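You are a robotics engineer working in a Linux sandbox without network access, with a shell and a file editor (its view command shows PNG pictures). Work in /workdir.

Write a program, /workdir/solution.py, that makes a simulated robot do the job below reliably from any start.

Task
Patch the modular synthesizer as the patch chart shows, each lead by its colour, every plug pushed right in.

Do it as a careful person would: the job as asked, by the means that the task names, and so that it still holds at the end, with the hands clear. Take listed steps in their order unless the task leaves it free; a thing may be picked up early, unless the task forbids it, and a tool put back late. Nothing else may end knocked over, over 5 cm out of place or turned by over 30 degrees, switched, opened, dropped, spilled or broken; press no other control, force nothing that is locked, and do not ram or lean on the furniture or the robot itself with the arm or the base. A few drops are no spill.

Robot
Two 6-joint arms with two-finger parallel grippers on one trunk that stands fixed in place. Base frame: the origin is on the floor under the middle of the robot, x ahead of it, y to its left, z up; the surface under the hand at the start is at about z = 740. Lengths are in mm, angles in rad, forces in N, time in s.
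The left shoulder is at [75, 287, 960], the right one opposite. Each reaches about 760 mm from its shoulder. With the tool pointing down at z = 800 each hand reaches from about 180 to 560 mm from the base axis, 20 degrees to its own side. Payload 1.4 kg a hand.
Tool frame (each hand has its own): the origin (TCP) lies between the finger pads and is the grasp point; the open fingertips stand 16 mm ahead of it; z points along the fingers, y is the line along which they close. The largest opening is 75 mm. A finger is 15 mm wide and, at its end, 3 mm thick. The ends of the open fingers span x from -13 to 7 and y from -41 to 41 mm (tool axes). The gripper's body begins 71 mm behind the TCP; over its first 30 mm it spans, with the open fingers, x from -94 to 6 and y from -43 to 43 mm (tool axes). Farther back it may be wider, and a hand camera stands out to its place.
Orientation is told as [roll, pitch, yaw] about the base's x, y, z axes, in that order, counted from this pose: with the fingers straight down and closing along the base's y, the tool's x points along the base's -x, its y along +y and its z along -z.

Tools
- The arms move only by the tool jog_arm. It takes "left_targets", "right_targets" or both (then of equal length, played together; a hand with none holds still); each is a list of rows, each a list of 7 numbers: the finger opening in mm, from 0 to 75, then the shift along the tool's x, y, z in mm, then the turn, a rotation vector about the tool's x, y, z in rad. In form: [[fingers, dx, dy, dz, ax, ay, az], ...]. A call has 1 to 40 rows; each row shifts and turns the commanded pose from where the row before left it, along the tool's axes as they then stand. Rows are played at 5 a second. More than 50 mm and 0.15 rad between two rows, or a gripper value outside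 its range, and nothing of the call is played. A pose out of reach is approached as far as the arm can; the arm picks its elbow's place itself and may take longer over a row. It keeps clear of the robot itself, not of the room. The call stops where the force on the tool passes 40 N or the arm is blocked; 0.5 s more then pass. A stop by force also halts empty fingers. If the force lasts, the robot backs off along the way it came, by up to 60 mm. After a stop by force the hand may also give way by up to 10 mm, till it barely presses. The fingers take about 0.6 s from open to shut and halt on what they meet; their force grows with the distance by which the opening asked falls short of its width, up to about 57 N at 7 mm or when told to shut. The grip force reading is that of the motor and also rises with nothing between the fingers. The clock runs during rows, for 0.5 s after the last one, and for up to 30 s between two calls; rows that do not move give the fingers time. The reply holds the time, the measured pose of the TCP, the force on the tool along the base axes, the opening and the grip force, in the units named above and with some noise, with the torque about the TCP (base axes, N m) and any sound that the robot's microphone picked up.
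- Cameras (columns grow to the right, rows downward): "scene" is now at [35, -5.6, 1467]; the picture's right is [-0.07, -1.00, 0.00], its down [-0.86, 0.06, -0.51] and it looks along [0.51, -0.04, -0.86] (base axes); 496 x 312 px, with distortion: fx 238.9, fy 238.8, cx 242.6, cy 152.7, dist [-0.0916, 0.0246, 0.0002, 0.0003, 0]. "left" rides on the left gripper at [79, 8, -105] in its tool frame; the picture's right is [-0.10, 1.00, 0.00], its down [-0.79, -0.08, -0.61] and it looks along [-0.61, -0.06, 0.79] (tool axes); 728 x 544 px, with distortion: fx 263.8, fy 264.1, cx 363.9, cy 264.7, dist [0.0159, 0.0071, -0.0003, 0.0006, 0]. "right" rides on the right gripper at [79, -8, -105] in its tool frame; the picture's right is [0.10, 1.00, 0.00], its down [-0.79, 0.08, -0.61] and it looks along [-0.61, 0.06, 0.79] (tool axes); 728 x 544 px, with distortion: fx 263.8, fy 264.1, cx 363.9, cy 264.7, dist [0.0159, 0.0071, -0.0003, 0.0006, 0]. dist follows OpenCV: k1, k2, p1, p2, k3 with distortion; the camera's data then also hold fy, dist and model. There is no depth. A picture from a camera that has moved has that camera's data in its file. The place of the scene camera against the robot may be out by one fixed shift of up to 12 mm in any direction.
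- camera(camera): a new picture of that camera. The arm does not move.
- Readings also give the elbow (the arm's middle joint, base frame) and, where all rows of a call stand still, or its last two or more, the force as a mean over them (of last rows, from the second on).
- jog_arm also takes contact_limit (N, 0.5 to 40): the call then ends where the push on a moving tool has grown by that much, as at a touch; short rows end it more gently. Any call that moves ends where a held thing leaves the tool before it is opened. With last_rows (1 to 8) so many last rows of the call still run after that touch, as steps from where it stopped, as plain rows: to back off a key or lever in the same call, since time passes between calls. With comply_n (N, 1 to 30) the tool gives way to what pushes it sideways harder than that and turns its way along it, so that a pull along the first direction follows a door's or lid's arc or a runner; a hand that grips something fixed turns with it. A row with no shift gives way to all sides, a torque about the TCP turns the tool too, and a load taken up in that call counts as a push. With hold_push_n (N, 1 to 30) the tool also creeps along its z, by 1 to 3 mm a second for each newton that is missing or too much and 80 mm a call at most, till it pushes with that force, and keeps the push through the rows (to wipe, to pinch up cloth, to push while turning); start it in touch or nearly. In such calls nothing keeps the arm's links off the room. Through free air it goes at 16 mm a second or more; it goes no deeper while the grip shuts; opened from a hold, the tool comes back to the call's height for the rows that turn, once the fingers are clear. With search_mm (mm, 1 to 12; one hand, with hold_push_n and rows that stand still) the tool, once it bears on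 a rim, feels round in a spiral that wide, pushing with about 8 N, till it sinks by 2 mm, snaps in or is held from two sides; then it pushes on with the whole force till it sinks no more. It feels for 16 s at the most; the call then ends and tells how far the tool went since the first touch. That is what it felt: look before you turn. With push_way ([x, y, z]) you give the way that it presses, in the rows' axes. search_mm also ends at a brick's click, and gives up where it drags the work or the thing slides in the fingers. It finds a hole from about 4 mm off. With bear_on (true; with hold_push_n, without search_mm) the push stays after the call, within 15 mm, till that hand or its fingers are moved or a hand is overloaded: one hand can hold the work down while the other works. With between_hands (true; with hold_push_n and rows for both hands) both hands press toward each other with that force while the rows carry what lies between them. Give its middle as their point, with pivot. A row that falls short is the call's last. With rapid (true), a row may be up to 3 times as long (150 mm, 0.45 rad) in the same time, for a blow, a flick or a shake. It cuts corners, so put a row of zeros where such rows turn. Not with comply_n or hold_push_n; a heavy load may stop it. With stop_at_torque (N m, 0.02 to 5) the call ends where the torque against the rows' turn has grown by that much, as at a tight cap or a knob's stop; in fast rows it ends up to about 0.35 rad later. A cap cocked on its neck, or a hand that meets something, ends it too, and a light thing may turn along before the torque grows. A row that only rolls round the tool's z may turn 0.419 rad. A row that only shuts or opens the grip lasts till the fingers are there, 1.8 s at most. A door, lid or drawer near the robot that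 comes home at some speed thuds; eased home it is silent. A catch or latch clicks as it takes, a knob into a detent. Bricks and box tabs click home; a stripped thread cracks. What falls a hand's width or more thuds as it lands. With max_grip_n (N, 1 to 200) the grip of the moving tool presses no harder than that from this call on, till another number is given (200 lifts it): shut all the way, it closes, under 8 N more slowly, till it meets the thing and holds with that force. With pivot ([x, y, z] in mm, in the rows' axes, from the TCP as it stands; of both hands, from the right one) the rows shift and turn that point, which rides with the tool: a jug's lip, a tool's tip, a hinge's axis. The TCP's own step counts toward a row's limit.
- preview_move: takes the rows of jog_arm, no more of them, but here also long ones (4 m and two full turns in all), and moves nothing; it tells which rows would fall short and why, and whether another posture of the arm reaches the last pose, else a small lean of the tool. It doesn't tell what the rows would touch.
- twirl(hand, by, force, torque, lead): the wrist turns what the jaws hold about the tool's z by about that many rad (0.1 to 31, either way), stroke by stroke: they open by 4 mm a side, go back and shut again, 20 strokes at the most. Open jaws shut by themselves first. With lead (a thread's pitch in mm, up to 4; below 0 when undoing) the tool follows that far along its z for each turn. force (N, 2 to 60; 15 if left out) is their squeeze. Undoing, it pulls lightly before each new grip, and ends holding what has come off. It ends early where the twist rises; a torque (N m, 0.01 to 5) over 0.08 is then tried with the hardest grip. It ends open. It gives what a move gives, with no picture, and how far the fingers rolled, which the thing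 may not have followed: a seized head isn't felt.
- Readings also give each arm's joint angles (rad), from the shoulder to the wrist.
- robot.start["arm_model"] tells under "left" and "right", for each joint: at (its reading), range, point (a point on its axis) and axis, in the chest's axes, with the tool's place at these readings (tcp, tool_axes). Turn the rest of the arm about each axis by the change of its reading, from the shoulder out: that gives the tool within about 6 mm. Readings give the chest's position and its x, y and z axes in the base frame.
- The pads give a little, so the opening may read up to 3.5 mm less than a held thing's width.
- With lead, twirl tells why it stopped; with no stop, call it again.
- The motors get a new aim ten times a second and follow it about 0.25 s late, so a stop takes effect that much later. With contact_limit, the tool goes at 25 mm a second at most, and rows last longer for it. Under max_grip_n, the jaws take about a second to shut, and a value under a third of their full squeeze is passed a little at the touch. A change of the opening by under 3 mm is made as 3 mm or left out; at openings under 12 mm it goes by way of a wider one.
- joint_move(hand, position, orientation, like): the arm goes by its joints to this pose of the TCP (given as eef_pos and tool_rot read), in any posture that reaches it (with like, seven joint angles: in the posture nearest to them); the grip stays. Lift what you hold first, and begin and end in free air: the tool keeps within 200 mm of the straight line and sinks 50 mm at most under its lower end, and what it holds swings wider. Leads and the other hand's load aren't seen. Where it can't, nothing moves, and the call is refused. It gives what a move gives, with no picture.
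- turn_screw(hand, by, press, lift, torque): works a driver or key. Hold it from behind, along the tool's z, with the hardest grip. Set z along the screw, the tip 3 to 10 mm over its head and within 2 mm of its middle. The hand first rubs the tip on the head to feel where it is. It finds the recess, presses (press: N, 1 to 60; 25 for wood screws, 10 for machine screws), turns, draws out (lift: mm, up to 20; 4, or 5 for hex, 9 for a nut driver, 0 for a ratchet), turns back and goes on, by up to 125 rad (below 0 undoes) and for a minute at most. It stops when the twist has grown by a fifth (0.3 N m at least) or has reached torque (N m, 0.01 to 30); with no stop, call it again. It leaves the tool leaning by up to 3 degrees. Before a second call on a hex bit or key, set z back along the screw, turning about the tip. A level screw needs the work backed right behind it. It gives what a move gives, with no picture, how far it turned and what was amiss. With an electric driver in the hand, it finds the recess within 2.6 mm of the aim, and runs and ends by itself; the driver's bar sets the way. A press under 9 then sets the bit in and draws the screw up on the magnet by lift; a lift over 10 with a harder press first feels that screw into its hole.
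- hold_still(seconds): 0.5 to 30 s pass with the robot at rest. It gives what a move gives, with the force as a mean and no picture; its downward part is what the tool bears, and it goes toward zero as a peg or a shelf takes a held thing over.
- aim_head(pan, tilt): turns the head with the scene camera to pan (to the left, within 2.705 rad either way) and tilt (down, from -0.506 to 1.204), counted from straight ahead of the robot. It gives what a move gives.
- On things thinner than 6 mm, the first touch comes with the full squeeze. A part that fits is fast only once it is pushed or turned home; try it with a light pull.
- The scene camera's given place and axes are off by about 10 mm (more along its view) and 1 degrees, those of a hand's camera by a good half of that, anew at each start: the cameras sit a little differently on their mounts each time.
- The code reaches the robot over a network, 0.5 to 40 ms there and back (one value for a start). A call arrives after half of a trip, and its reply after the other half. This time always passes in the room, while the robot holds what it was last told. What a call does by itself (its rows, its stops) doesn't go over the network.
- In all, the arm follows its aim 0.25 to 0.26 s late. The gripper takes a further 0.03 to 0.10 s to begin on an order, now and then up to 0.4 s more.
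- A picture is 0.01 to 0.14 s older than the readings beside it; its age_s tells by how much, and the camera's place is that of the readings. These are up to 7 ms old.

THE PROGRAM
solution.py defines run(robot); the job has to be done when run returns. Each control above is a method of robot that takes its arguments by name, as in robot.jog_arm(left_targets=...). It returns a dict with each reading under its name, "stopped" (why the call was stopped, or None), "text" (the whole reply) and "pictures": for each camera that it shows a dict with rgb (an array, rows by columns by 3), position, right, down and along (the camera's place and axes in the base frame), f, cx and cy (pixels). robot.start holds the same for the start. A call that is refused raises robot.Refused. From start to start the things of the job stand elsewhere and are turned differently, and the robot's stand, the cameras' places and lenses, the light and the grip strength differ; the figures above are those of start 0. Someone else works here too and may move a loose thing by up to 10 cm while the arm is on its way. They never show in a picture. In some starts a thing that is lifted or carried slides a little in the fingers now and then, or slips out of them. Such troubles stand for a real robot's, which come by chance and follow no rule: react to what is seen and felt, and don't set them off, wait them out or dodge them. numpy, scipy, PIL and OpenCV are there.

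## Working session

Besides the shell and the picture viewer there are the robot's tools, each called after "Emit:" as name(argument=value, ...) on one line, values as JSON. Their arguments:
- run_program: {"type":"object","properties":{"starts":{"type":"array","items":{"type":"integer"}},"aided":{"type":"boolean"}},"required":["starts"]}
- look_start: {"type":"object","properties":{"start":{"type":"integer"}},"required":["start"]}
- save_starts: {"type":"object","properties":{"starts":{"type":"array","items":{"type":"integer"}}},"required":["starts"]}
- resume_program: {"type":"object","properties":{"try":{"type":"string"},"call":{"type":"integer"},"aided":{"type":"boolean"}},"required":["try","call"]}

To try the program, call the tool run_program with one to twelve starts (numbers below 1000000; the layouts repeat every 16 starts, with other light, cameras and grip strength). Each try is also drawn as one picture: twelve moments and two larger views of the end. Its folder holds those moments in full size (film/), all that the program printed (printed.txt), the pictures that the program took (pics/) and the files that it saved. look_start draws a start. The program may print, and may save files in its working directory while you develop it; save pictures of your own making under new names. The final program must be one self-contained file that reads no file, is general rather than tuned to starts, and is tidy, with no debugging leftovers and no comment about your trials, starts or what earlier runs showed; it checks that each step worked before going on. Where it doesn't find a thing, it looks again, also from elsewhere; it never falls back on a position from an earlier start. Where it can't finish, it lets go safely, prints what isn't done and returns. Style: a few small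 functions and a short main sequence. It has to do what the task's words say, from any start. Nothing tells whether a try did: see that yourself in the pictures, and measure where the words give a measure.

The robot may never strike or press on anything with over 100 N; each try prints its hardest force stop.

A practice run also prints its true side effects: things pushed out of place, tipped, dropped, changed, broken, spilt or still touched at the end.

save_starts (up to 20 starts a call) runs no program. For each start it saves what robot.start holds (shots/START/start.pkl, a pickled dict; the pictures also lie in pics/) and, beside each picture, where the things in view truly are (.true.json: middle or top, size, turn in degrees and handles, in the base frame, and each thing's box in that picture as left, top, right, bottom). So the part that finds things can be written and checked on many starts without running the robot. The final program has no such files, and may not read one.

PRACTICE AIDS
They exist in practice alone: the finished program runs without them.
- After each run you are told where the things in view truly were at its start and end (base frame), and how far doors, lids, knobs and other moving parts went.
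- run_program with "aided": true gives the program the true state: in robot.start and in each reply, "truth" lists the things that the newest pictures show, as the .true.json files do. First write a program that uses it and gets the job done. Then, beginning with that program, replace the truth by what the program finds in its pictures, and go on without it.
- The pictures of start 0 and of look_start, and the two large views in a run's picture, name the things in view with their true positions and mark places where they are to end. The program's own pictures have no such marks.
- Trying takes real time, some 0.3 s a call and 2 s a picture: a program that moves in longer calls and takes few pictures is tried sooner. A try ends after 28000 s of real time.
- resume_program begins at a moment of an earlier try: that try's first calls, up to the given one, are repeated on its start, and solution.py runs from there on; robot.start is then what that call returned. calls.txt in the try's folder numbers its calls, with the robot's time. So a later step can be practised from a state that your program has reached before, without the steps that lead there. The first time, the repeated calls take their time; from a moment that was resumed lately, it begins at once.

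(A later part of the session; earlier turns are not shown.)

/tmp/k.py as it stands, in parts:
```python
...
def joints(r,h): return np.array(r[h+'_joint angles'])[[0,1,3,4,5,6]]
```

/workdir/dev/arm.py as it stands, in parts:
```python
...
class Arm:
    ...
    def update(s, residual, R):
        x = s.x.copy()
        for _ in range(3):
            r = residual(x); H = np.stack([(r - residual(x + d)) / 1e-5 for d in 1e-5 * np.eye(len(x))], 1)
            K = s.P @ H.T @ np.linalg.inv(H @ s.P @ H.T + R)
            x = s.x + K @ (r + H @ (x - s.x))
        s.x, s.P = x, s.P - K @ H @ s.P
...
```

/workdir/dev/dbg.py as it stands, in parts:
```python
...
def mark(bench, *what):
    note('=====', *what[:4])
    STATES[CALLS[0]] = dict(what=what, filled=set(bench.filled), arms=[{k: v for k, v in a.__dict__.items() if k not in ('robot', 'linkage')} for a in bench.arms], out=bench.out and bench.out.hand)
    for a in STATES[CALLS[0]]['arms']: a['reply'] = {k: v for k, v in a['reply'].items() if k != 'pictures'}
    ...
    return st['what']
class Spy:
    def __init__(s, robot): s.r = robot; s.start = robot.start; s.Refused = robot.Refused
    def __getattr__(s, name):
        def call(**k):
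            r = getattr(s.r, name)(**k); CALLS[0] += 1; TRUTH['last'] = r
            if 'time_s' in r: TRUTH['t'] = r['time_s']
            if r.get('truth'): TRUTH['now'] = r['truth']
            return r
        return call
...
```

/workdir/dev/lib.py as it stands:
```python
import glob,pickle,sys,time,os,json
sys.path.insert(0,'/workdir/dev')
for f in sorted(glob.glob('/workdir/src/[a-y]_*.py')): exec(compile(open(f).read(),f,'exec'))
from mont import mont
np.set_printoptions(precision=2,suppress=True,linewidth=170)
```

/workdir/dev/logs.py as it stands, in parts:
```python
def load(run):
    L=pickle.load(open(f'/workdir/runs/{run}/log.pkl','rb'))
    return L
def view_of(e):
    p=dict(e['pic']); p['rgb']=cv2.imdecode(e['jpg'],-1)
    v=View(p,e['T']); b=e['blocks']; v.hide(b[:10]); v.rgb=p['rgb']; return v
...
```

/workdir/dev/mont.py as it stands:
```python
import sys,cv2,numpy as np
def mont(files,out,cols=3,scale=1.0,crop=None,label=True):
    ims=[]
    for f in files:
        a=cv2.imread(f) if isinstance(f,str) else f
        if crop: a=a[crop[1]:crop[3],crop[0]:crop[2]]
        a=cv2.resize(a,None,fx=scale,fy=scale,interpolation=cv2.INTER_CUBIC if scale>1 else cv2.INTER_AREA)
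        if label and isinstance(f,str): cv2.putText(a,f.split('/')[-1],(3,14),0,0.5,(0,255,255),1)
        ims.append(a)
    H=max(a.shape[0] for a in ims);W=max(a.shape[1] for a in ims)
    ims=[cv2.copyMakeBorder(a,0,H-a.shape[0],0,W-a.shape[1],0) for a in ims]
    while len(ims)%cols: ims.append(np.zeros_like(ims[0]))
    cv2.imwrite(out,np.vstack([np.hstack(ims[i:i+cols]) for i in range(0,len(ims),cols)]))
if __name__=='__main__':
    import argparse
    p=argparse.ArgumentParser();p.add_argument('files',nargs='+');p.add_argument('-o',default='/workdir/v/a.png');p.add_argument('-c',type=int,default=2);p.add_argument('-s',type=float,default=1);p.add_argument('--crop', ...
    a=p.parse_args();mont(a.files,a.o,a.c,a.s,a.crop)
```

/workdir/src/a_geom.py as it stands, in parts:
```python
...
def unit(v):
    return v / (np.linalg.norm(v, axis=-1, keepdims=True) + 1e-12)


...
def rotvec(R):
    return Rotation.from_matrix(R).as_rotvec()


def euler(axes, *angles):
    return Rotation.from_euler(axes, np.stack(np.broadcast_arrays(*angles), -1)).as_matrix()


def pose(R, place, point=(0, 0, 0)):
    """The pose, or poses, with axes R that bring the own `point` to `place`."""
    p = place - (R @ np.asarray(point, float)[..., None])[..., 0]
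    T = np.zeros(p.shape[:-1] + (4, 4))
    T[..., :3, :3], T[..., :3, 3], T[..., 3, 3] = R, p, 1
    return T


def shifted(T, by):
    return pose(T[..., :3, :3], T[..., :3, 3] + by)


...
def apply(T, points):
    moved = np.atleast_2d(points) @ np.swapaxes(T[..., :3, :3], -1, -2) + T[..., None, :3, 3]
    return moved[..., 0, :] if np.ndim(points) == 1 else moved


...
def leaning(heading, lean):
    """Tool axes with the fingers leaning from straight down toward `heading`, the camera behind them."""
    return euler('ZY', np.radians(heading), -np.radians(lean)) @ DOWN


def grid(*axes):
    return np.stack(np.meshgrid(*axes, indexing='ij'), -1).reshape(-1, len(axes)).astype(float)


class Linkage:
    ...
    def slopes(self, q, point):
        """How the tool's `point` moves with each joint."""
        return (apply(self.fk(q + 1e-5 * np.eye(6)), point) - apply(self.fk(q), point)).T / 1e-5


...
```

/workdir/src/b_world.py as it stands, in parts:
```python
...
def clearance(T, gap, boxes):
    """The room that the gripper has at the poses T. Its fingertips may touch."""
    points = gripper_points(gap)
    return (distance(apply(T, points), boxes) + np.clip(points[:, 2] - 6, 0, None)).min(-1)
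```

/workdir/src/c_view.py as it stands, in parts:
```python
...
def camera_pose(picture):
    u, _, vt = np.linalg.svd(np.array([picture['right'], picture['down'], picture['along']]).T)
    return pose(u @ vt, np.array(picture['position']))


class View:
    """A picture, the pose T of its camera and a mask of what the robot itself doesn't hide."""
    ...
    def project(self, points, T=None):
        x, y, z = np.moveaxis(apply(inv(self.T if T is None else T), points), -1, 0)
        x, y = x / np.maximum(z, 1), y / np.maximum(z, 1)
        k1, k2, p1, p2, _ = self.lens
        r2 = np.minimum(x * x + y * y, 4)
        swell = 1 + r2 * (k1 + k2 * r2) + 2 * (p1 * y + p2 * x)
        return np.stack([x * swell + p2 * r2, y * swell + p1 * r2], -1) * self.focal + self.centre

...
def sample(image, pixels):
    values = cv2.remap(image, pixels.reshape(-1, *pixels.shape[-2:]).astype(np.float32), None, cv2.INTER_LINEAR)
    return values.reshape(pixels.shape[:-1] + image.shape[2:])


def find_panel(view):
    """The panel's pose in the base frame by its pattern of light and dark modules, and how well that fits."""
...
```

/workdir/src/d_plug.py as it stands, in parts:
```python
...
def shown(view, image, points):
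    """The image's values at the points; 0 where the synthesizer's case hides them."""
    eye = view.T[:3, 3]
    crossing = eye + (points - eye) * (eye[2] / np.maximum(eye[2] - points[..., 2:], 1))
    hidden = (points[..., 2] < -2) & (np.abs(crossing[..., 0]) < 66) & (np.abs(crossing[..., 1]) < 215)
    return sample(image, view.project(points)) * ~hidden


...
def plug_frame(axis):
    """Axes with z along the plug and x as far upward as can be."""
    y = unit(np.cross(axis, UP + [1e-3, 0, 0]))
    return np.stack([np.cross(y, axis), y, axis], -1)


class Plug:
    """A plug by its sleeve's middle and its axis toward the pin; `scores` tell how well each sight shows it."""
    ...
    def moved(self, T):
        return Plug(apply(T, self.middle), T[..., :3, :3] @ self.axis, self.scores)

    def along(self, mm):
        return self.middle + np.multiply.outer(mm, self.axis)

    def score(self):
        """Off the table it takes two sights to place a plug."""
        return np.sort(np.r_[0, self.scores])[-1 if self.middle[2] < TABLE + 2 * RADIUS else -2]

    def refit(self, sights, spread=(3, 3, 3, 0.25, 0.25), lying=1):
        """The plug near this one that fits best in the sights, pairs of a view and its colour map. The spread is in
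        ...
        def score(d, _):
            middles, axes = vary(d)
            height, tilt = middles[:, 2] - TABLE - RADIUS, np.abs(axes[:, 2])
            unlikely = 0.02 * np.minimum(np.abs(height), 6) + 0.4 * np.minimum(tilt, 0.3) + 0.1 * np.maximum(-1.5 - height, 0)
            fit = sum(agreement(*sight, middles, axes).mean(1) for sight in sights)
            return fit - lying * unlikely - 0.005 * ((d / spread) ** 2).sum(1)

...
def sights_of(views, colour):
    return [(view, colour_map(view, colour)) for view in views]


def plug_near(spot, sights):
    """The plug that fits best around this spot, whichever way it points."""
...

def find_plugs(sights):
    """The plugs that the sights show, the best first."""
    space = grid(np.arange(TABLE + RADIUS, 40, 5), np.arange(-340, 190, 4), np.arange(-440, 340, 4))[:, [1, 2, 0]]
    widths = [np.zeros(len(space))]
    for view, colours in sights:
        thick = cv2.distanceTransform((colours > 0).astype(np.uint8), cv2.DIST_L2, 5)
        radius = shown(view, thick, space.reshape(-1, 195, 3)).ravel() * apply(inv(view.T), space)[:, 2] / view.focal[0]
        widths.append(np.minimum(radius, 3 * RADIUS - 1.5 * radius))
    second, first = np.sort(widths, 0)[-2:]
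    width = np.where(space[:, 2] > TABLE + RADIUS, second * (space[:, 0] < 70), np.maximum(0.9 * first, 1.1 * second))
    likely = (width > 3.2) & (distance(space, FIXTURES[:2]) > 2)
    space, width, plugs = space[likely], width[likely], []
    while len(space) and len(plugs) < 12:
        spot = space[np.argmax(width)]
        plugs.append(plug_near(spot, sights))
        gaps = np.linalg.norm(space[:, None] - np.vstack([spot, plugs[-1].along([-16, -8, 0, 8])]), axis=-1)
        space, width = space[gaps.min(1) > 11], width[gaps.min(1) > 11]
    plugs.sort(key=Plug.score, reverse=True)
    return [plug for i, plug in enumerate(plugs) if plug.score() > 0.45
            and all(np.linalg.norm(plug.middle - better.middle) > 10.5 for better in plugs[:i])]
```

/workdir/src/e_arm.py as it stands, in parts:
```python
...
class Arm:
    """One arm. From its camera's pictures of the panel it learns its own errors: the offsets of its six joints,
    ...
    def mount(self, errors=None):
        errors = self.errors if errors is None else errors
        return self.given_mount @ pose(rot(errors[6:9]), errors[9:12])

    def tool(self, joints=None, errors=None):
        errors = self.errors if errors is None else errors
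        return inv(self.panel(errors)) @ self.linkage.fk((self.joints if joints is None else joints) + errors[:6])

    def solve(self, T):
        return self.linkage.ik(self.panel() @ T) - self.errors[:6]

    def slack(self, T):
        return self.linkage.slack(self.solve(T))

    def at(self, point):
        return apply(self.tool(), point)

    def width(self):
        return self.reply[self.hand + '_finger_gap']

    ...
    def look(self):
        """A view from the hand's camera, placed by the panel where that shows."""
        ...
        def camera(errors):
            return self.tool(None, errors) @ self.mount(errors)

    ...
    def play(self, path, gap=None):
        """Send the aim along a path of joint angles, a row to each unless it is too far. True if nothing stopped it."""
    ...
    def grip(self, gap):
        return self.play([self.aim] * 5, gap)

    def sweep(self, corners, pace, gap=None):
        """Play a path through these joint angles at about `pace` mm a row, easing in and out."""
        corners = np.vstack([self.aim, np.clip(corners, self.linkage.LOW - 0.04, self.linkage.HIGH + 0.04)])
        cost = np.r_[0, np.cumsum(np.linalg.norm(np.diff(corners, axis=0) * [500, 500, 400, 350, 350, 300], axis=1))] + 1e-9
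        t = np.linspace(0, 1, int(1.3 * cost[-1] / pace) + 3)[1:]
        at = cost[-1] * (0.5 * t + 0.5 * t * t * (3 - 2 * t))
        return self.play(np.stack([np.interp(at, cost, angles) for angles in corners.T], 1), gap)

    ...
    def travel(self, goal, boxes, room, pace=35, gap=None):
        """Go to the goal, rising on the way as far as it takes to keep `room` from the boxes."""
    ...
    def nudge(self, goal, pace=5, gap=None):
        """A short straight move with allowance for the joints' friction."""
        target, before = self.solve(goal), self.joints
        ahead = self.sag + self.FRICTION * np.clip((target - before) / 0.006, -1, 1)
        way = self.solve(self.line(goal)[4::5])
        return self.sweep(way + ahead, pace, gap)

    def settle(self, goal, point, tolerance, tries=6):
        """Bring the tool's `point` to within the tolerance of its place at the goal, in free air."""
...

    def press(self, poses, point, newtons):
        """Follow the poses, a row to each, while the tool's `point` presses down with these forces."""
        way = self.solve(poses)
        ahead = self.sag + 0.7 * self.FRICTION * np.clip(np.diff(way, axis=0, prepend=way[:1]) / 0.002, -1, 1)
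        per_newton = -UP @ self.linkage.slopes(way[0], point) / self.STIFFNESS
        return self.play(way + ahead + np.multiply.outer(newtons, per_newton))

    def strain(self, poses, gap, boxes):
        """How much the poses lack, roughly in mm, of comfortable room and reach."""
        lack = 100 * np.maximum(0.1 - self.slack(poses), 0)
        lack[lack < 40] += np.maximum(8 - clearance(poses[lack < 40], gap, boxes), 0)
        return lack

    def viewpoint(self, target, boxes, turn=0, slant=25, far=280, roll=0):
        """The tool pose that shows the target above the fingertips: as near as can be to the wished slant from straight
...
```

View /workdir/v/a.png

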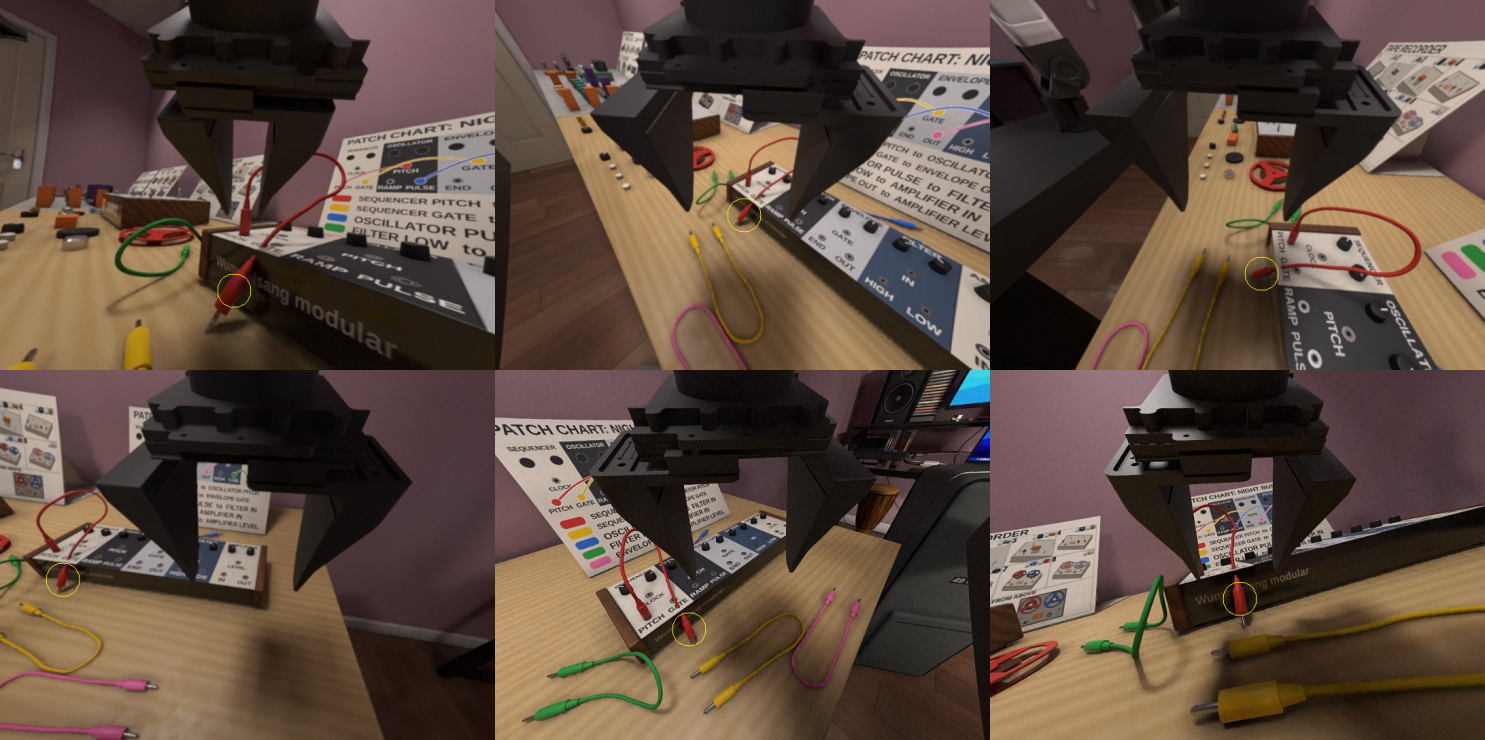

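```bash
cd /workdir && python3 - <<'EOF'
import re
s=open('src/e_arm.py').read()
old=s[s.index('    def press(self'):s.index('    def strain(self')]
new='''    def press(self, poses, point, forces):
        """Follow the poses, a row to each, while the tool's `point` bears on what it touches with these forces."""
        way = self.solve(poses)
        ahead = self.sag + 0.7 * self.FRICTION * np.clip(np.diff(way, axis=0, prepend=way[:1]) / 0.002, -1, 1)
        return self.play(way + ahead + forces @ self.linkage.slopes(way[0], point) / self.STIFFNESS)

'''
new=new.replace("forces @ self.linkage.slopes","forces @ self.panel()[:3, :3].T @ self.linkage.slopes")
s=s.replace(old,new)
open('src/e_arm.py','w').write(s)
EOF
cat > src/f_bench.py <<'EOF'


# ---------------------------------------------------------------- looking around

def seated(jack):
    return Plug(JACKS[jack] + SLEEVE * UP, -UP)


def is_seated(sights, jack):
    plug = seated(jack).refit(sights, (0.1, 1.5, 3, 0.002, 0.03), 0)
    note('seated?', jack, plug.middle - seated(jack).middle, plug.scores)
    return plug.scores.max() > 0.5 and np.linalg.norm((plug.middle - seated(jack).middle) / (3, 3, 2.2)) < 1


class Bench:
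    """The two arms, of which one at a time is out; the jacks that hold a plug; the latest views of the table;
    and the places where a closer look showed no plug."""
    CALIBRATION = [(40, 0, 30, 300, 0), (80, 30, 35, 260, 0), (-40, 10, 60, 260, 0), (120, -20, 50, 220, 0),
                   (80, 0, 15, 250, 60), (80, 0, 15, 250, -60)]

    def __init__(self, robot):
        self.robot, self.filled, self.views, self.misses = robot, set(), [], []
        self.arms = Arm(robot, 'left'), Arm(robot, 'right')
        self.out = None

    def boxes(self, cords=False):
        """The obstacles; with `cords`, also the room that the loops over the panel take up."""
        low, high = ((-20, -50, 0), (120, 50, 100)) if cords else ((-7, -7, 0), (7, 7, 45))
        return FIXTURES + [(JACKS[jack] + low, JACKS[jack] + high) for jack in self.filled]

    def park(self):
        if self.out:
            self.out.travel(self.out.tool(self.out.parked), self.boxes(True), 40, 60, 75)
        self.out = None

    def go(self, arm, goal, room=40, pace=60, gap=None, cords=False):
        if arm is not self.out:
            self.park()
        self.out = arm
        return arm.travel(goal, self.boxes(cords), room, pace, gap)

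    def view(self, arm, target, *how):
        self.go(arm, arm.viewpoint(np.array(target, float), self.boxes(True), *how), gap=75, cords=True)
        return arm.look()

    def calibrate(self):
        """Find the panel with the head's camera and let each arm learn its errors from it. True if that worked."""
        for arm in self.arms:
            arm.sweep([arm.parked], 60, 75)
        for pan in (0, 0.5, -0.5):
            self.robot.aim_head(pan=pan, tilt=0.95)
            picture = self.robot.camera(camera='scene')['pictures']['scene']
            fit, panel = find_panel(View(picture, camera_pose(picture)))
            if fit > 0.6 and all(self.calibrate_arm(arm, panel) for arm in self.arms):
                return True
        return False

    def calibrate_arm(self, arm, panel):
        arm.given_panel = panel
        return sum(self.view(arm, (-20, y * arm.side, 0), *how).placed for y, *how in self.CALIBRATION) >= 4

    def survey(self, x, y, turn=0, slant=30, far=310):
        """A view of this place on the table; by the arm that is out, unless it is far on the other side."""
        aside = apply(self.arms[0].panel(), np.array([x, y, 0]))[1]
        arm = max(self.arms, key=lambda arm: arm.side * aside + 240 * (arm is self.out))
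        view = self.view(arm, (x, y, TABLE / 2), turn, slant, far)
        self.views = self.views[-3:] + [view]
        return view

    def loose(self, sights, colour):
        """The plugs of this colour that the sights show, bar those in a jack and those beyond their lead's length."""
        plugs = [plug for plug in find_plugs(sights) if stands_out(plug, sights)
                 and all(np.linalg.norm(plug.middle - seated(jack).middle) > 22 for jack in self.filled)
                 and all(np.linalg.norm(plug.middle - JACKS[jack]) < 310 for jack in self.filled & set(CHART[colour]))
                 and sum(np.linalg.norm(plug.middle - miss) < 15 for miss in self.misses) < 2]
        return [plug for plug in plugs if plug.score() > plugs[0].score() - 0.2]

    def search(self, colour, places):
        """Look at place after place till a loose plug of this colour shows well."""
        sights, plugs = [], []
        for place in places:
            sights += sights_of([self.survey(*place)], colour)
            plugs = self.loose(sights[-4:], colour)
            note('found', *plugs)
            if plugs and plugs[0].score() > 0.68 - 0.03 * len(sights):
                break
        return plugs, sights[-4:]

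    def clutter(self, points):
        """How much lies on the table at these points, from 0 to 1."""
        amounts = np.zeros(points.shape[:-1])
        for view in self.views:
            tint = view.log[..., ::2] - view.log[..., 1:2]
            odd = np.linalg.norm((tint - np.float32([0.27, -0.4])) / np.float32([0.25, 0.4]), axis=-1) > 1
            seen = shown(view, (2 * odd.astype(np.float32) - 1) * view.free, points)
            amounts = np.where(seen != 0, seen, amounts)
        return (amounts + 1) / 2
EOF
python3 - <<'EOF'
s=open('/workdir/src/d_plug.py').read()
s=s.replace('''def find_plugs(sights):''','''def stands_out(plug, sights):
    """False if what looks like a plug is only a part of some larger thing of its colour."""
    view, colours = sights[np.argmax(plug.scores)]
    around = plug.middle + grid(range(-40, 41, 2), range(-40, 41, 2)) @ view.T[:3, :2].T
    return (sample(colours, view.project(around)) > 0).mean() < 0.27


def find_plugs(sights):''')
open('/workdir/src/d_plug.py','w').write(s)
EOF
cat > src/g_moves.py <<'EOF'


# ---------------------------------------------------------------- choosing how to hold a plug

PITCH = 60                        # degrees between the fingers and a plug that is taken from the table for plugging in
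PITCHES = (36, 44, 52, PITCH, 68)    # all such angles at which a plug can be plugged in


def in_hand(pitch):
    """A plug in the tool's frame, at this angle to the fingers."""
    axis = np.array([np.sin(np.radians(pitch)), 0, np.cos(np.radians(pitch))])
    return Plug(HOLD + BEHIND * axis, axis)


def hand_axes(held):
    """In the tool's frame: the way the fingers point across the held plug, the way they close, the plug's axis."""
    ahead = unit(UP - held.axis[2] * held.axis)
    return ahead, np.cross(held.axis, ahead), held.axis


def seating(bench, arm, held, jack):
    """The best tool pose that stands the held plug's tip on the jack, and its strain."""
    ahead, across, axis = hand_axes(held)
    poses = pose(euler('Z', np.radians(np.arange(-120, 121, 6))) @ [ahead, -across, -axis], JACKS[jack], held.along(PIN))
    strain = arm.strain(shifted(poses, (SLEEVE - PIN) * UP), 22, bench.boxes())
    strain += 5 * np.abs(arm.solve(poses)[:, 4] - np.pi / 2) ** 2
    return poses[np.argmin(strain)], strain.min()


def grasp_pose(plug, pitch, roll=0, skew=0):
    turn = euler('ZXY', np.radians(roll), np.radians(skew), -np.radians(pitch))
    return pose(plug_frame(plug.axis) @ turn, plug.along(-BEHIND), HOLD)


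def backed(T, mm):
    return T @ pose(np.eye(3), -mm * UP)


def choose_grasp(bench, plugs, jack):
    """The cost, the arm, the plug, the grasp's pitch, roll and skew, and whether that grasp does for the jack."""
    options = []
    for arm in bench.arms:
        seat = [seating(bench, arm, in_hand(pitch), jack)[1] for pitch in PITCHES]
        for plug in plugs:
            rolls = range(-24, 25, 8) if plug.middle[2] < TABLE + 2 * RADIUS else range(-180, 180, 15)
            angles = grid([*PITCHES, 78, 90, 105, 120, 132], rolls, [-40, -20, 0, 20, 40, 140, 160, 180, 200, 220])
            pitch, roll, skew = angles.T
            poses = grasp_pose(plug, pitch, roll, skew)
            strain = arm.strain(poses, 26, bench.boxes())
            strain[strain < 30] += arm.strain(backed(poses[strain < 30], 45), 26, bench.boxes()) / 2
            onward = np.interp(pitch, PITCHES, seat, right=99)
            direct = (np.abs(skew) < 30) & (strain < 8) & (onward < 8)
            beside = plug.along(np.arange(-16, 9, 4))[:, None] + np.outer([-15, -12, -9, 9, 12, 15], plug_frame(plug.axis)[:, 1])
            cost = strain + 20 * bench.clutter(beside).mean() + 20 * max(0.7 - plug.score(), 0) + 3 * (arm is not bench.out)
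            cost += np.abs(roll) * np.hypot(*plug.axis[:2]) / 8 + 20 * np.sin(np.radians(skew)) ** 2
            detour = 14 + np.abs(pitch - 85) / 15 + np.where(skew > 90, 14, min(seat[PITCHES.index(PITCH)], 14))
            cost += np.where(direct, onward + np.abs(pitch - PITCH) / 6, detour)
            best = np.argmin(cost)
            options.append((cost[best], arm, plug, angles[best], direct[best]))
    return min(options, key=lambda option: option[0])


def choose_rest(bench, arm, held, jack, anchor):
    """The tool pose that lays the held plug on a bare spot in front, so turned that it can be taken for the jack;
    and the pose in which this hand can then grip it anew, if it can. The lead runs to `anchor`."""
    x, y, heading = grid(range(-225, -119, 15), range(-260, 261, 20), range(0, 360, 15)).T
    spots, turns = np.c_[x, y, np.full(len(x), TABLE + RADIUS)], euler('Z', np.radians(heading))
    away = np.linalg.norm(spots[:, :2] - anchor[:2], axis=1)
    bend = 1 - (turns[:, :2, 0] * (spots - anchor)[:, :2]).sum(1) / away
    cost = np.maximum(away - 180, 0) / 3 + np.linalg.norm(spots - arm.at(HOLD), axis=1) / 40 + 6 * bend + np.maximum(-200 - x, 0) / 6
    near = np.argsort(cost)[:2000]
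    spots, turns, heading, cost = spots[near], turns[near], heading[near], cost[near]
    ahead, across, axis = hand_axes(held)
    poses = pose(turns @ [axis, across, -ahead], spots, held.middle)
    grasps = pose(leaning(heading + 180, PITCH - 90), spots, in_hand(PITCH).middle)
    onward = {each: each.strain(grasps, 26, bench.boxes()) + seating(bench, each, in_hand(PITCH), jack)[1] for each in bench.arms}
    in_place = (onward[arm] < 12) & (held.axis[0] > 0)
    cost += np.where(in_place, onward[arm], 15 + np.minimum(np.minimum(*onward.values()), 30))
    cost += 3 * arm.strain(poses, 26, bench.boxes())
    cost += 60 * bench.clutter(apply(pose(turns, spots), grid(range(-24, 25, 4), range(-16, 17, 4), [-3]))).mean(1)
    cost += 30 * bench.clutter(apply(pose(turns, spots), grid(range(-120, -24, 8), range(-32, 33, 8), [-3]))).mean(1)
    best = np.argmin(cost)
    note('rest', cost[best], held.moved(poses[best]), in_place[best], onward[arm][best])
    return poses[best], grasps[best] if in_place[best] else None


# ---------------------------------------------------------------- moving plugs

def holds(arm):
    return 7.5 < arm.width() < 12


def let_go(arm, gap=26):
    arm.grip(gap)
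    arm.nudge(backed(arm.tool(), 70), 12)


def pick(bench, arm, plug, angles, colour, sights):
    """Look at the plug from close by and grip it. True if it is in the fingers."""
    gap = 26 + 30 * abs(np.sin(np.radians(angles[2])))
    if not bench.go(arm, backed(grasp_pose(plug, *angles), 45), 30, gap=60):
        return False
    sights = [(view, 0.3 * colours) for view, colours in sights] + sights_of([arm.look()], colour)
    seen = plug_near(plug.middle, sights)
    note('close', seen)
    if seen.scores[-1] < 0.45 or seen.axis @ plug.axis < 0.85:
        bench.misses.append(plug.middle)
        return False
    goal = grasp_pose(seen, *angles)
    goal = shifted(goal, 2.5 * goal[:3, :3] @ hand_axes(in_hand(angles[0]))[0])
    arm.nudge(backed(goal, 22), 10, gap)
    arm.settle(backed(goal, 16), HOLD, (2, 2, 4), 3)
    arm.nudge(goal, 4)
    note('down', seen.moved(inv(arm.tool())))
    arm.grip(0)
    note('gap', arm.width())
    if not holds(arm):
        let_go(arm, gap)
    return holds(arm)


def lift(bench, arm):
    """Lift the gripped plug; from behind the synthesizer, bring it over to the front with the lead hanging clear."""
    x, y, z = arm.at(HOLD)
    arm.nudge(shifted(arm.tool(), 45 * UP), 12)
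    if x > 66 and abs(y) < 260:
        heading = np.degrees(arm.joints[0]) - np.degrees(rotvec(arm.panel()[:3, :3])[2])
        for place, lean in (((x - 30, y, 130), 60), ((80, y, 340), 75), ((-110, y, 340), 50)):
            bench.go(arm, pose(leaning(heading, lean), np.array(place), HOLD), pace=25)
    return holds(arm)


def regrip(bench, arm, held, jack, anchor):
    """Lay the plug on the table and grip it anew as the jack needs, or leave it there for that. True if it is held."""
    rest, grasp = choose_rest(bench, arm, held, jack, anchor)
    bench.go(arm, shifted(rest, 20 * UP), 30, 30)
    arm.nudge(shifted(rest, -3 * UP), 5)
    if grasp is not None:
        arm.grip(15)
        arm.nudge(shifted(grasp, -2.5 * UP), 15)
        dev_look(arm)
        arm.grip(0)
        note('regrip gap', arm.width())
    return grasp is not None and holds(arm) and lift(bench, arm)


def measure_held(arm, held, colour):
    """The held plug in the tool's frame, as the hand's camera sees it against the panel."""
    view = arm.look()
    expected = held.moved(view.T @ inv(arm.mount()))
    seen = expected.refit(sights_of([view], colour), (0.05, 1.5, 4, 0.002, 0.06), 0)
    return seen.moved(inv(arm.tool()))


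def find_hole(arm, goal, tip, start, end):
    """Set the pin down at `start` from the goal and draw it lightly to `end`. True if the hole has caught it."""
    arm.settle(shifted(goal, start + 6 * UP), tip, (1, 1, 3), 3)
    arm.nudge(shifted(goal, start - UP), 2.5)
    arm.press(shifted(goal, [start - UP] * 3), tip, np.outer([2, 4, 4], -UP))
    level, way = arm.at(tip)[2], unit(end - start)
    note('  landed', dev_rel(arm, goal, tip))
    for stretch in np.linspace(start, end, 13)[1:].reshape(4, 3, 3):
        pull = 3 * unit((apply(goal, tip) + stretch[-1] + 2 * way - arm.at(tip)) * [1, 1, 0])
        arm.press(shifted(goal, stretch - UP), tip, pull - 4 * UP)
        note('  drag', dev_rel(arm, goal, tip))
        if arm.at(tip)[2] < level - 1.2:
            return True
    return (arm.at(tip) - apply(goal, tip) - start) @ way < 3


def push_home(arm, goal, tip, jack):
    """Push the plug straight down, harder each time, till it snaps in. True if it has."""
    place = np.r_[arm.at(tip)[:2], JACKS[jack][2]]
    for force in (20, 27, 34):
        newtons = np.r_[np.linspace(4, force, 10), force, force, np.linspace(force, 1, 6)]
        depths = np.interp(np.arange(len(newtons)), (0, 5), (place[2] - arm.at(tip)[2], PIN - SLEEVE))
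        arm.press(pose(goal[:3, :3], place - np.outer(depths, UP), tip), tip, np.outer(newtons, -UP))
        depth = place[2] - arm.at(tip)[2]
        note('push', force, dev_rel(arm, goal, tip))
        if 'snap' in arm.reply['text'] or depth > 12.5:
            return True
        if depth < 5:
            break
    return False


def insert(bench, arm, held, colour, jack):
    """Plug the held plug into the jack. True once it is pushed in."""
    goal = seating(bench, arm, held, jack)[0]
    ways_in = shifted(goal, np.array([(-120, 0, 30), (-95, 0, 45), (-70, 0, 60), (0, 0, 60)]))
    bench.go(arm, ways_in[np.argmax(np.minimum(arm.slack(ways_in), 0))], 35, 35)
    bench.go(arm, shifted(goal, 16 * UP), 40, 20)
    for side, reach in ((0, 6), (2, 7), (-2, 7), (0, 10)):
        if not holds(arm):
            return False
        held = measure_held(arm, held, colour)
        (goal, strain), tip = seating(bench, arm, held, jack), held.along(PIN)
        note('held', held, 'strain', strain)
        if strain > 14:
            return False
        ahead, across, _ = hand_axes(held) @ goal[:3, :3].T
        if find_hole(arm, goal, tip, side * across - reach * ahead, side * across + reach * ahead) and push_home(arm, goal, tip, jack):
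            return True
        arm.nudge(pose(goal[:3, :3], np.r_[arm.at(tip)[:2], 16], tip), 8)
    return False


def move_plug(bench, plugs, sights, colour, jack):
    """Take one of the plugs a step nearer the jack: into it, or else to where it can be gripped for that."""
    cost, arm, plug, angles, direct = choose_grasp(bench, plugs, jack)
    note('grasp', cost, arm.hand, plug, angles, direct)
    if cost > 80 or not pick(bench, arm, plug, angles, colour, sights):
        return
    held, anchor = in_hand(angles[0] * (1 if angles[2] < 90 else -1)), JACKS[CHART[colour][0]]
    if angles[2] > 90:
        held = in_hand(angles[0] + 180)
    if lift(bench, arm) and (direct or regrip(bench, arm, held, jack, anchor)):
        held = held if direct else in_hand(PITCH)
        if insert(bench, arm, held, colour, jack):
            let_go(arm, 22)
            if is_seated(sights_of([arm.look()], colour), jack):
                bench.filled.add(jack)
            return
        if holds(arm):
            regrip(bench, arm, held, jack, anchor)
    let_go(arm)


def fetch_from_behind(bench):
    """Bring out the leads that lie behind the synthesizer while no plug stands in the way."""
    for _ in range(6):
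        bench.survey(-160, 0)
        views = [bench.survey(130, 0), bench.survey(130, -140)]
        for colour in CHART:
            sights = sights_of(views, colour)
            plugs = [plug for plug in bench.loose(sights, colour) if plug.middle[0] > 64]
            if plugs:
                move_plug(bench, plugs, sights, colour, CHART[colour][0])
                break
        else:
            return


def fill(bench, colour, jack):
    """Find a loose plug of the colour and plug it into the jack. True if that worked."""
    mates = bench.filled & set(CHART[colour])
    y = JACKS[min(mates or [jack])][1]
    places = [(-80, y - 20, -20, 40, 280), (-80, y - 20, 25, 25, 280)] * len(mates) + [(-150, 0), (-130, -200), (-140, 200), (100, y)]
    for _ in range(4):
        mark(bench, colour, jack)
        plugs, sights = bench.search(colour, places)
        if plugs:
            move_plug(bench, plugs, sights, colour, jack)
        if jack in bench.filled:
            return True
    return False
EOF
python3 - <<'EOF'
s=open('/workdir/src/g_moves.py').read()
s=s.replace('''    held, anchor = in_hand(angles[0] * (1 if angles[2] < 90 else -1)), JACKS[CHART[colour][0]]
    if angles[2] > 90:
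        held = in_hand(angles[0] + 180)
''','''    held, anchor = in_hand(angles[0] + 180 * (angles[2] > 90)), JACKS[CHART[colour][0]]
''')
open('/workdir/src/g_moves.py','w').write(s)
s=open('/workdir/dev/dbg.py').read()
s=s.replace("class Spy:","""def dev_look(arm): arm.look()
def dev_rel(arm, goal, tip):
    f = unit(goal[:3, 2] * [1, 1, 0]); return np.array([f, np.cross(UP, f), UP]) @ (arm.at(tip) - apply(goal, tip))
class Spy:""")
open('/workdir/dev/dbg.py','w').write(s)
EOF
cat > dev/x2.py <<'EOF'

def run(robot):
    bench = Bench(robot)
    bench.calibrate()
    mark(bench, 'calibrated')
    for colour in ('red', 'yellow'):
        for jack in CHART[colour]:
            if not fill(bench, colour, jack): return
    mark(bench, 'end')
    bench.park()
EOF
cat > dev/t1.py <<'EOF'
exec(open('/workdir/dev/lib.py').read()); exec(open('/workdir/dev/logs.py').read())
def note(*a): print(*[(x.middle,x.axis,x.scores) if isinstance(x,Plug) else x for x in a])
class R: start=pickle.load(open('/workdir/shots/1/start.pkl','rb'))
b=Bench(R); st=pickle.load(open('/workdir/runs/019_start1/states.pkl','rb'))[81]
for a,d in zip(b.arms,st['arms']): a.__dict__.update(d)
b.filled=st['filled']; b.out=b.arms[1]
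L=load('019_start1'); b.views=[view_of(L[i]) for i in (19,20,21)]
t=time.time(); S=sights_of(b.views,'red'); P=b.loose(S,'red'); note(*P, time.time()-t)
t=time.time(); r=choose_grasp(b,P,5); note(*r,r[1].hand, time.time()-t)
for arm in b.arms:
  arm.joints=arm.solve(grasp_pose(P[0],90))
  t=time.time(); choose_rest(b,arm,in_hand(90),5,JACKS[0]); print(time.time()-t)
  print([[round(float(seating(b,arm,in_hand(p),j)[1]),1) for p in PITCHES] for j in (1,5,8,4,14)])
EOF
python3 dev/t1.py
```

```text
(array([-79.8 , 146.24, -26.85]), array([-0.56,  0.17, -0.81]), array([0.62, 0.81, 0.85])) (array([-76.52, 153.24, -40.09]), array([-0.78, -0.45,  0.43]), array([0.32, 0.74, 0.03])) (array([ 42.9 , 315.36, -44.52]), array([-0.54, -0.84,  0.  ]), array([ 0.  , -0.01,  0.69])) 7.854515552520752
12.45882188244617 <__main__.Arm object at 0x7f120d044050> (array([ 42.9 , 315.36, -44.52]), array([-0.54, -0.84,  0.  ]), array([ 0.  , -0.01,  0.69])) [68.  8. 20.] True left 0.9214541912078857
rest 9.398648096183301 (array([-195. ,  260. ,  -44.5]), array([-0.87,  0.5 ,  0.  ]), array([], dtype=float64)) True 3.693852206372979
1.014420986175537
[[0.3, 0.8, 0.9, 1.6, 0.8], [0.0, 0.0, 0.0, 0.0, 0.2], [0.0, 0.0, 0.0, 0.0, 0.0], [0.0, 0.0, 0.0, 0.0, 0.0], [101.3, 73.3, 49.1, 0.0, 0.1]]
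rest 10.494751165818961 (array([-120. ,   20. ,  -44.5]), array([ 0.26, -0.97,  0.  ]), array([], dtype=float64)) True 3.430080775709847
1.0500411987304688
[[0.0, 0.0, 0.0, 0.0, 0.0], [0.0, 0.0, 0.0, 0.0, 0.0], [0.0, 0.0, 0.0, 0.0, 0.0], [0.0, 0.0, 0.0, 0.0, 0.0], [0.0, 0.0, 0.0, 0.0, 0.0]]
```

```bash
cd /workdir && python3 - <<'EOF'
s=open('/workdir/src/d_plug.py').read()
s=s.replace('''    around = plug.middle + grid(range(-40, 41, 2), range(-40, 41, 2)) @ view.T[:3, :2].T
    return (sample(colours, view.project(around)) > 0).mean() < 0.27''','''    around = plug.middle + grid(range(-44, 45, 2), range(-44, 45, 2), [0])
    return not plug.lies() or (sample(colours, view.project(around)) > 0).mean() < 0.27''')
s=s.replace('''    def score(self):
        """Off the table it takes two sights to place a plug."""
        return np.sort(np.r_[0, self.scores])[-1 if self.middle[2] < TABLE + 2 * RADIUS else -2]''','''    def lies(self):
        return self.middle[2] < TABLE + 2 * RADIUS and abs(self.axis[2]) < 0.25

    def score(self):
        """Off the table it takes two sights to place a plug."""
        return np.sort(np.r_[0, self.scores])[-1 if self.lies() else -2]''')
open('/workdir/src/d_plug.py','w').write(s)
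s=open('/workdir/src/g_moves.py').read()
s=s.replace("if plug.middle[2] < TABLE + 2 * RADIUS else range(-180","if plug.lies() else range(-180")
open('/workdir/src/g_moves.py','w').write(s)
s=open('/workdir/dev/t1.py').read()
s=s[:s.index('t=time.time(); S=')]+'''
import cProfile,pstats
pr=cProfile.Profile(); pr.enable()
S=sights_of(b.views,'red'); P=b.loose(S,'red'); pr.disable(); note(*P)
pstats.Stats(pr).sort_stats('cumtime').print_stats(14)
r=choose_grasp(b,P[:1],5); note(*r,r[1].hand)
for arm in b.arms:
  A=grid(PITCHES,range(-180,180,15),[-20,0,20]); T=grasp_pose(P[0],*A.T); c=clearance(T,26,b.boxes()); s=arm.slack(T); k=np.argsort(-np.minimum(c,100*s))[:5]
  print(arm.hand,np.c_[A,c,s][k])
'''
open('/workdir/dev/t1.py','w').write(s)
EOF
python3 dev/t1.py | cut -c1-150
```

```text
(array([-79.8 , 146.24, -26.85]), array([-0.56,  0.17, -0.81]), array([0.62, 0.81, 0.85])) (array([ 42.9 , 315.36, -44.52]), array([-0.54, -0.84,  0. 
         256548 function calls (256546 primitive calls) in 5.682 seconds

   Ordered by: cumulative time
   List reduced from 184 to 14 due to restriction <14>

   ncalls  tottime  percall  cumtime  percall filename:lineno(function)
        1    0.002    0.002    4.626    4.626 /workdir/src/f_bench.py:70(loose)
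        1    0.028    0.028    4.623    4.623 /workdir/src/d_plug.py:118(find_plugs)
       12    0.005    0.000    3.824    0.319 /workdir/src/d_plug.py:101(plug_near)
      230    0.005    0.000    3.608    0.016 {built-in method builtins.sum}
      756    0.502    0.001    3.591    0.005 /workdir/src/d_plug.py:39(agreement)
      759    1.117    0.001    3.548    0.005 /workdir/src/d_plug.py:25(shown)
       24    0.002    0.000    2.875    0.120 /workdir/src/d_plug.py:75(refit)
       24    0.034    0.001    2.827    0.118 /workdir/src/c_view.py:104(climb)
      216    0.014    0.000    2.696    0.012 /workdir/src/d_plug.py:84(score)
      864    0.006    0.000    2.662    0.003 /workdir/src/d_plug.py:88(<genexpr>)
      760    1.308    0.002    2.214    0.003 /workdir/src/c_view.py:20(project)
        1    0.000    0.000    1.056    1.056 /workdir/src/d_plug.py:97(sights_of)
        3    0.068    0.023    1.056    0.352 /workdir/src/d_plug.py:10(colour_map)
       48    0.000    0.000    0.942    0.020 /workdir/src/d_plug.py:106(<genexpr>)


27.110223797527837 <__main__.Arm object at 0x7f63b2e99810> (array([-79.8 , 146.24, -26.85]), array([-0.56,  0.17, -0.81]), array([0.62, 0.81, 0.85])) 
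left [[ 68.   -15.     0.    -0.45   0.94]
 [ 68.   -15.   -20.    -0.67   0.87]
 [ 68.   -15.    20.    -0.84   0.78]
 [ 68.   -30.     0.    -1.38   0.8 ]
 [ 68.   -30.   -20.    -1.79   0.68]]
right [[ 68.   -15.     0.    -0.45   1.01]
 [ 68.   -15.   -20.    -0.67   0.83]
 [ 68.   -15.    20.    -0.84   0.77]
 [ 68.   -30.     0.    -1.38   0.93]
 [ 68.   -30.   -20.    -1.79   0.78]]
```

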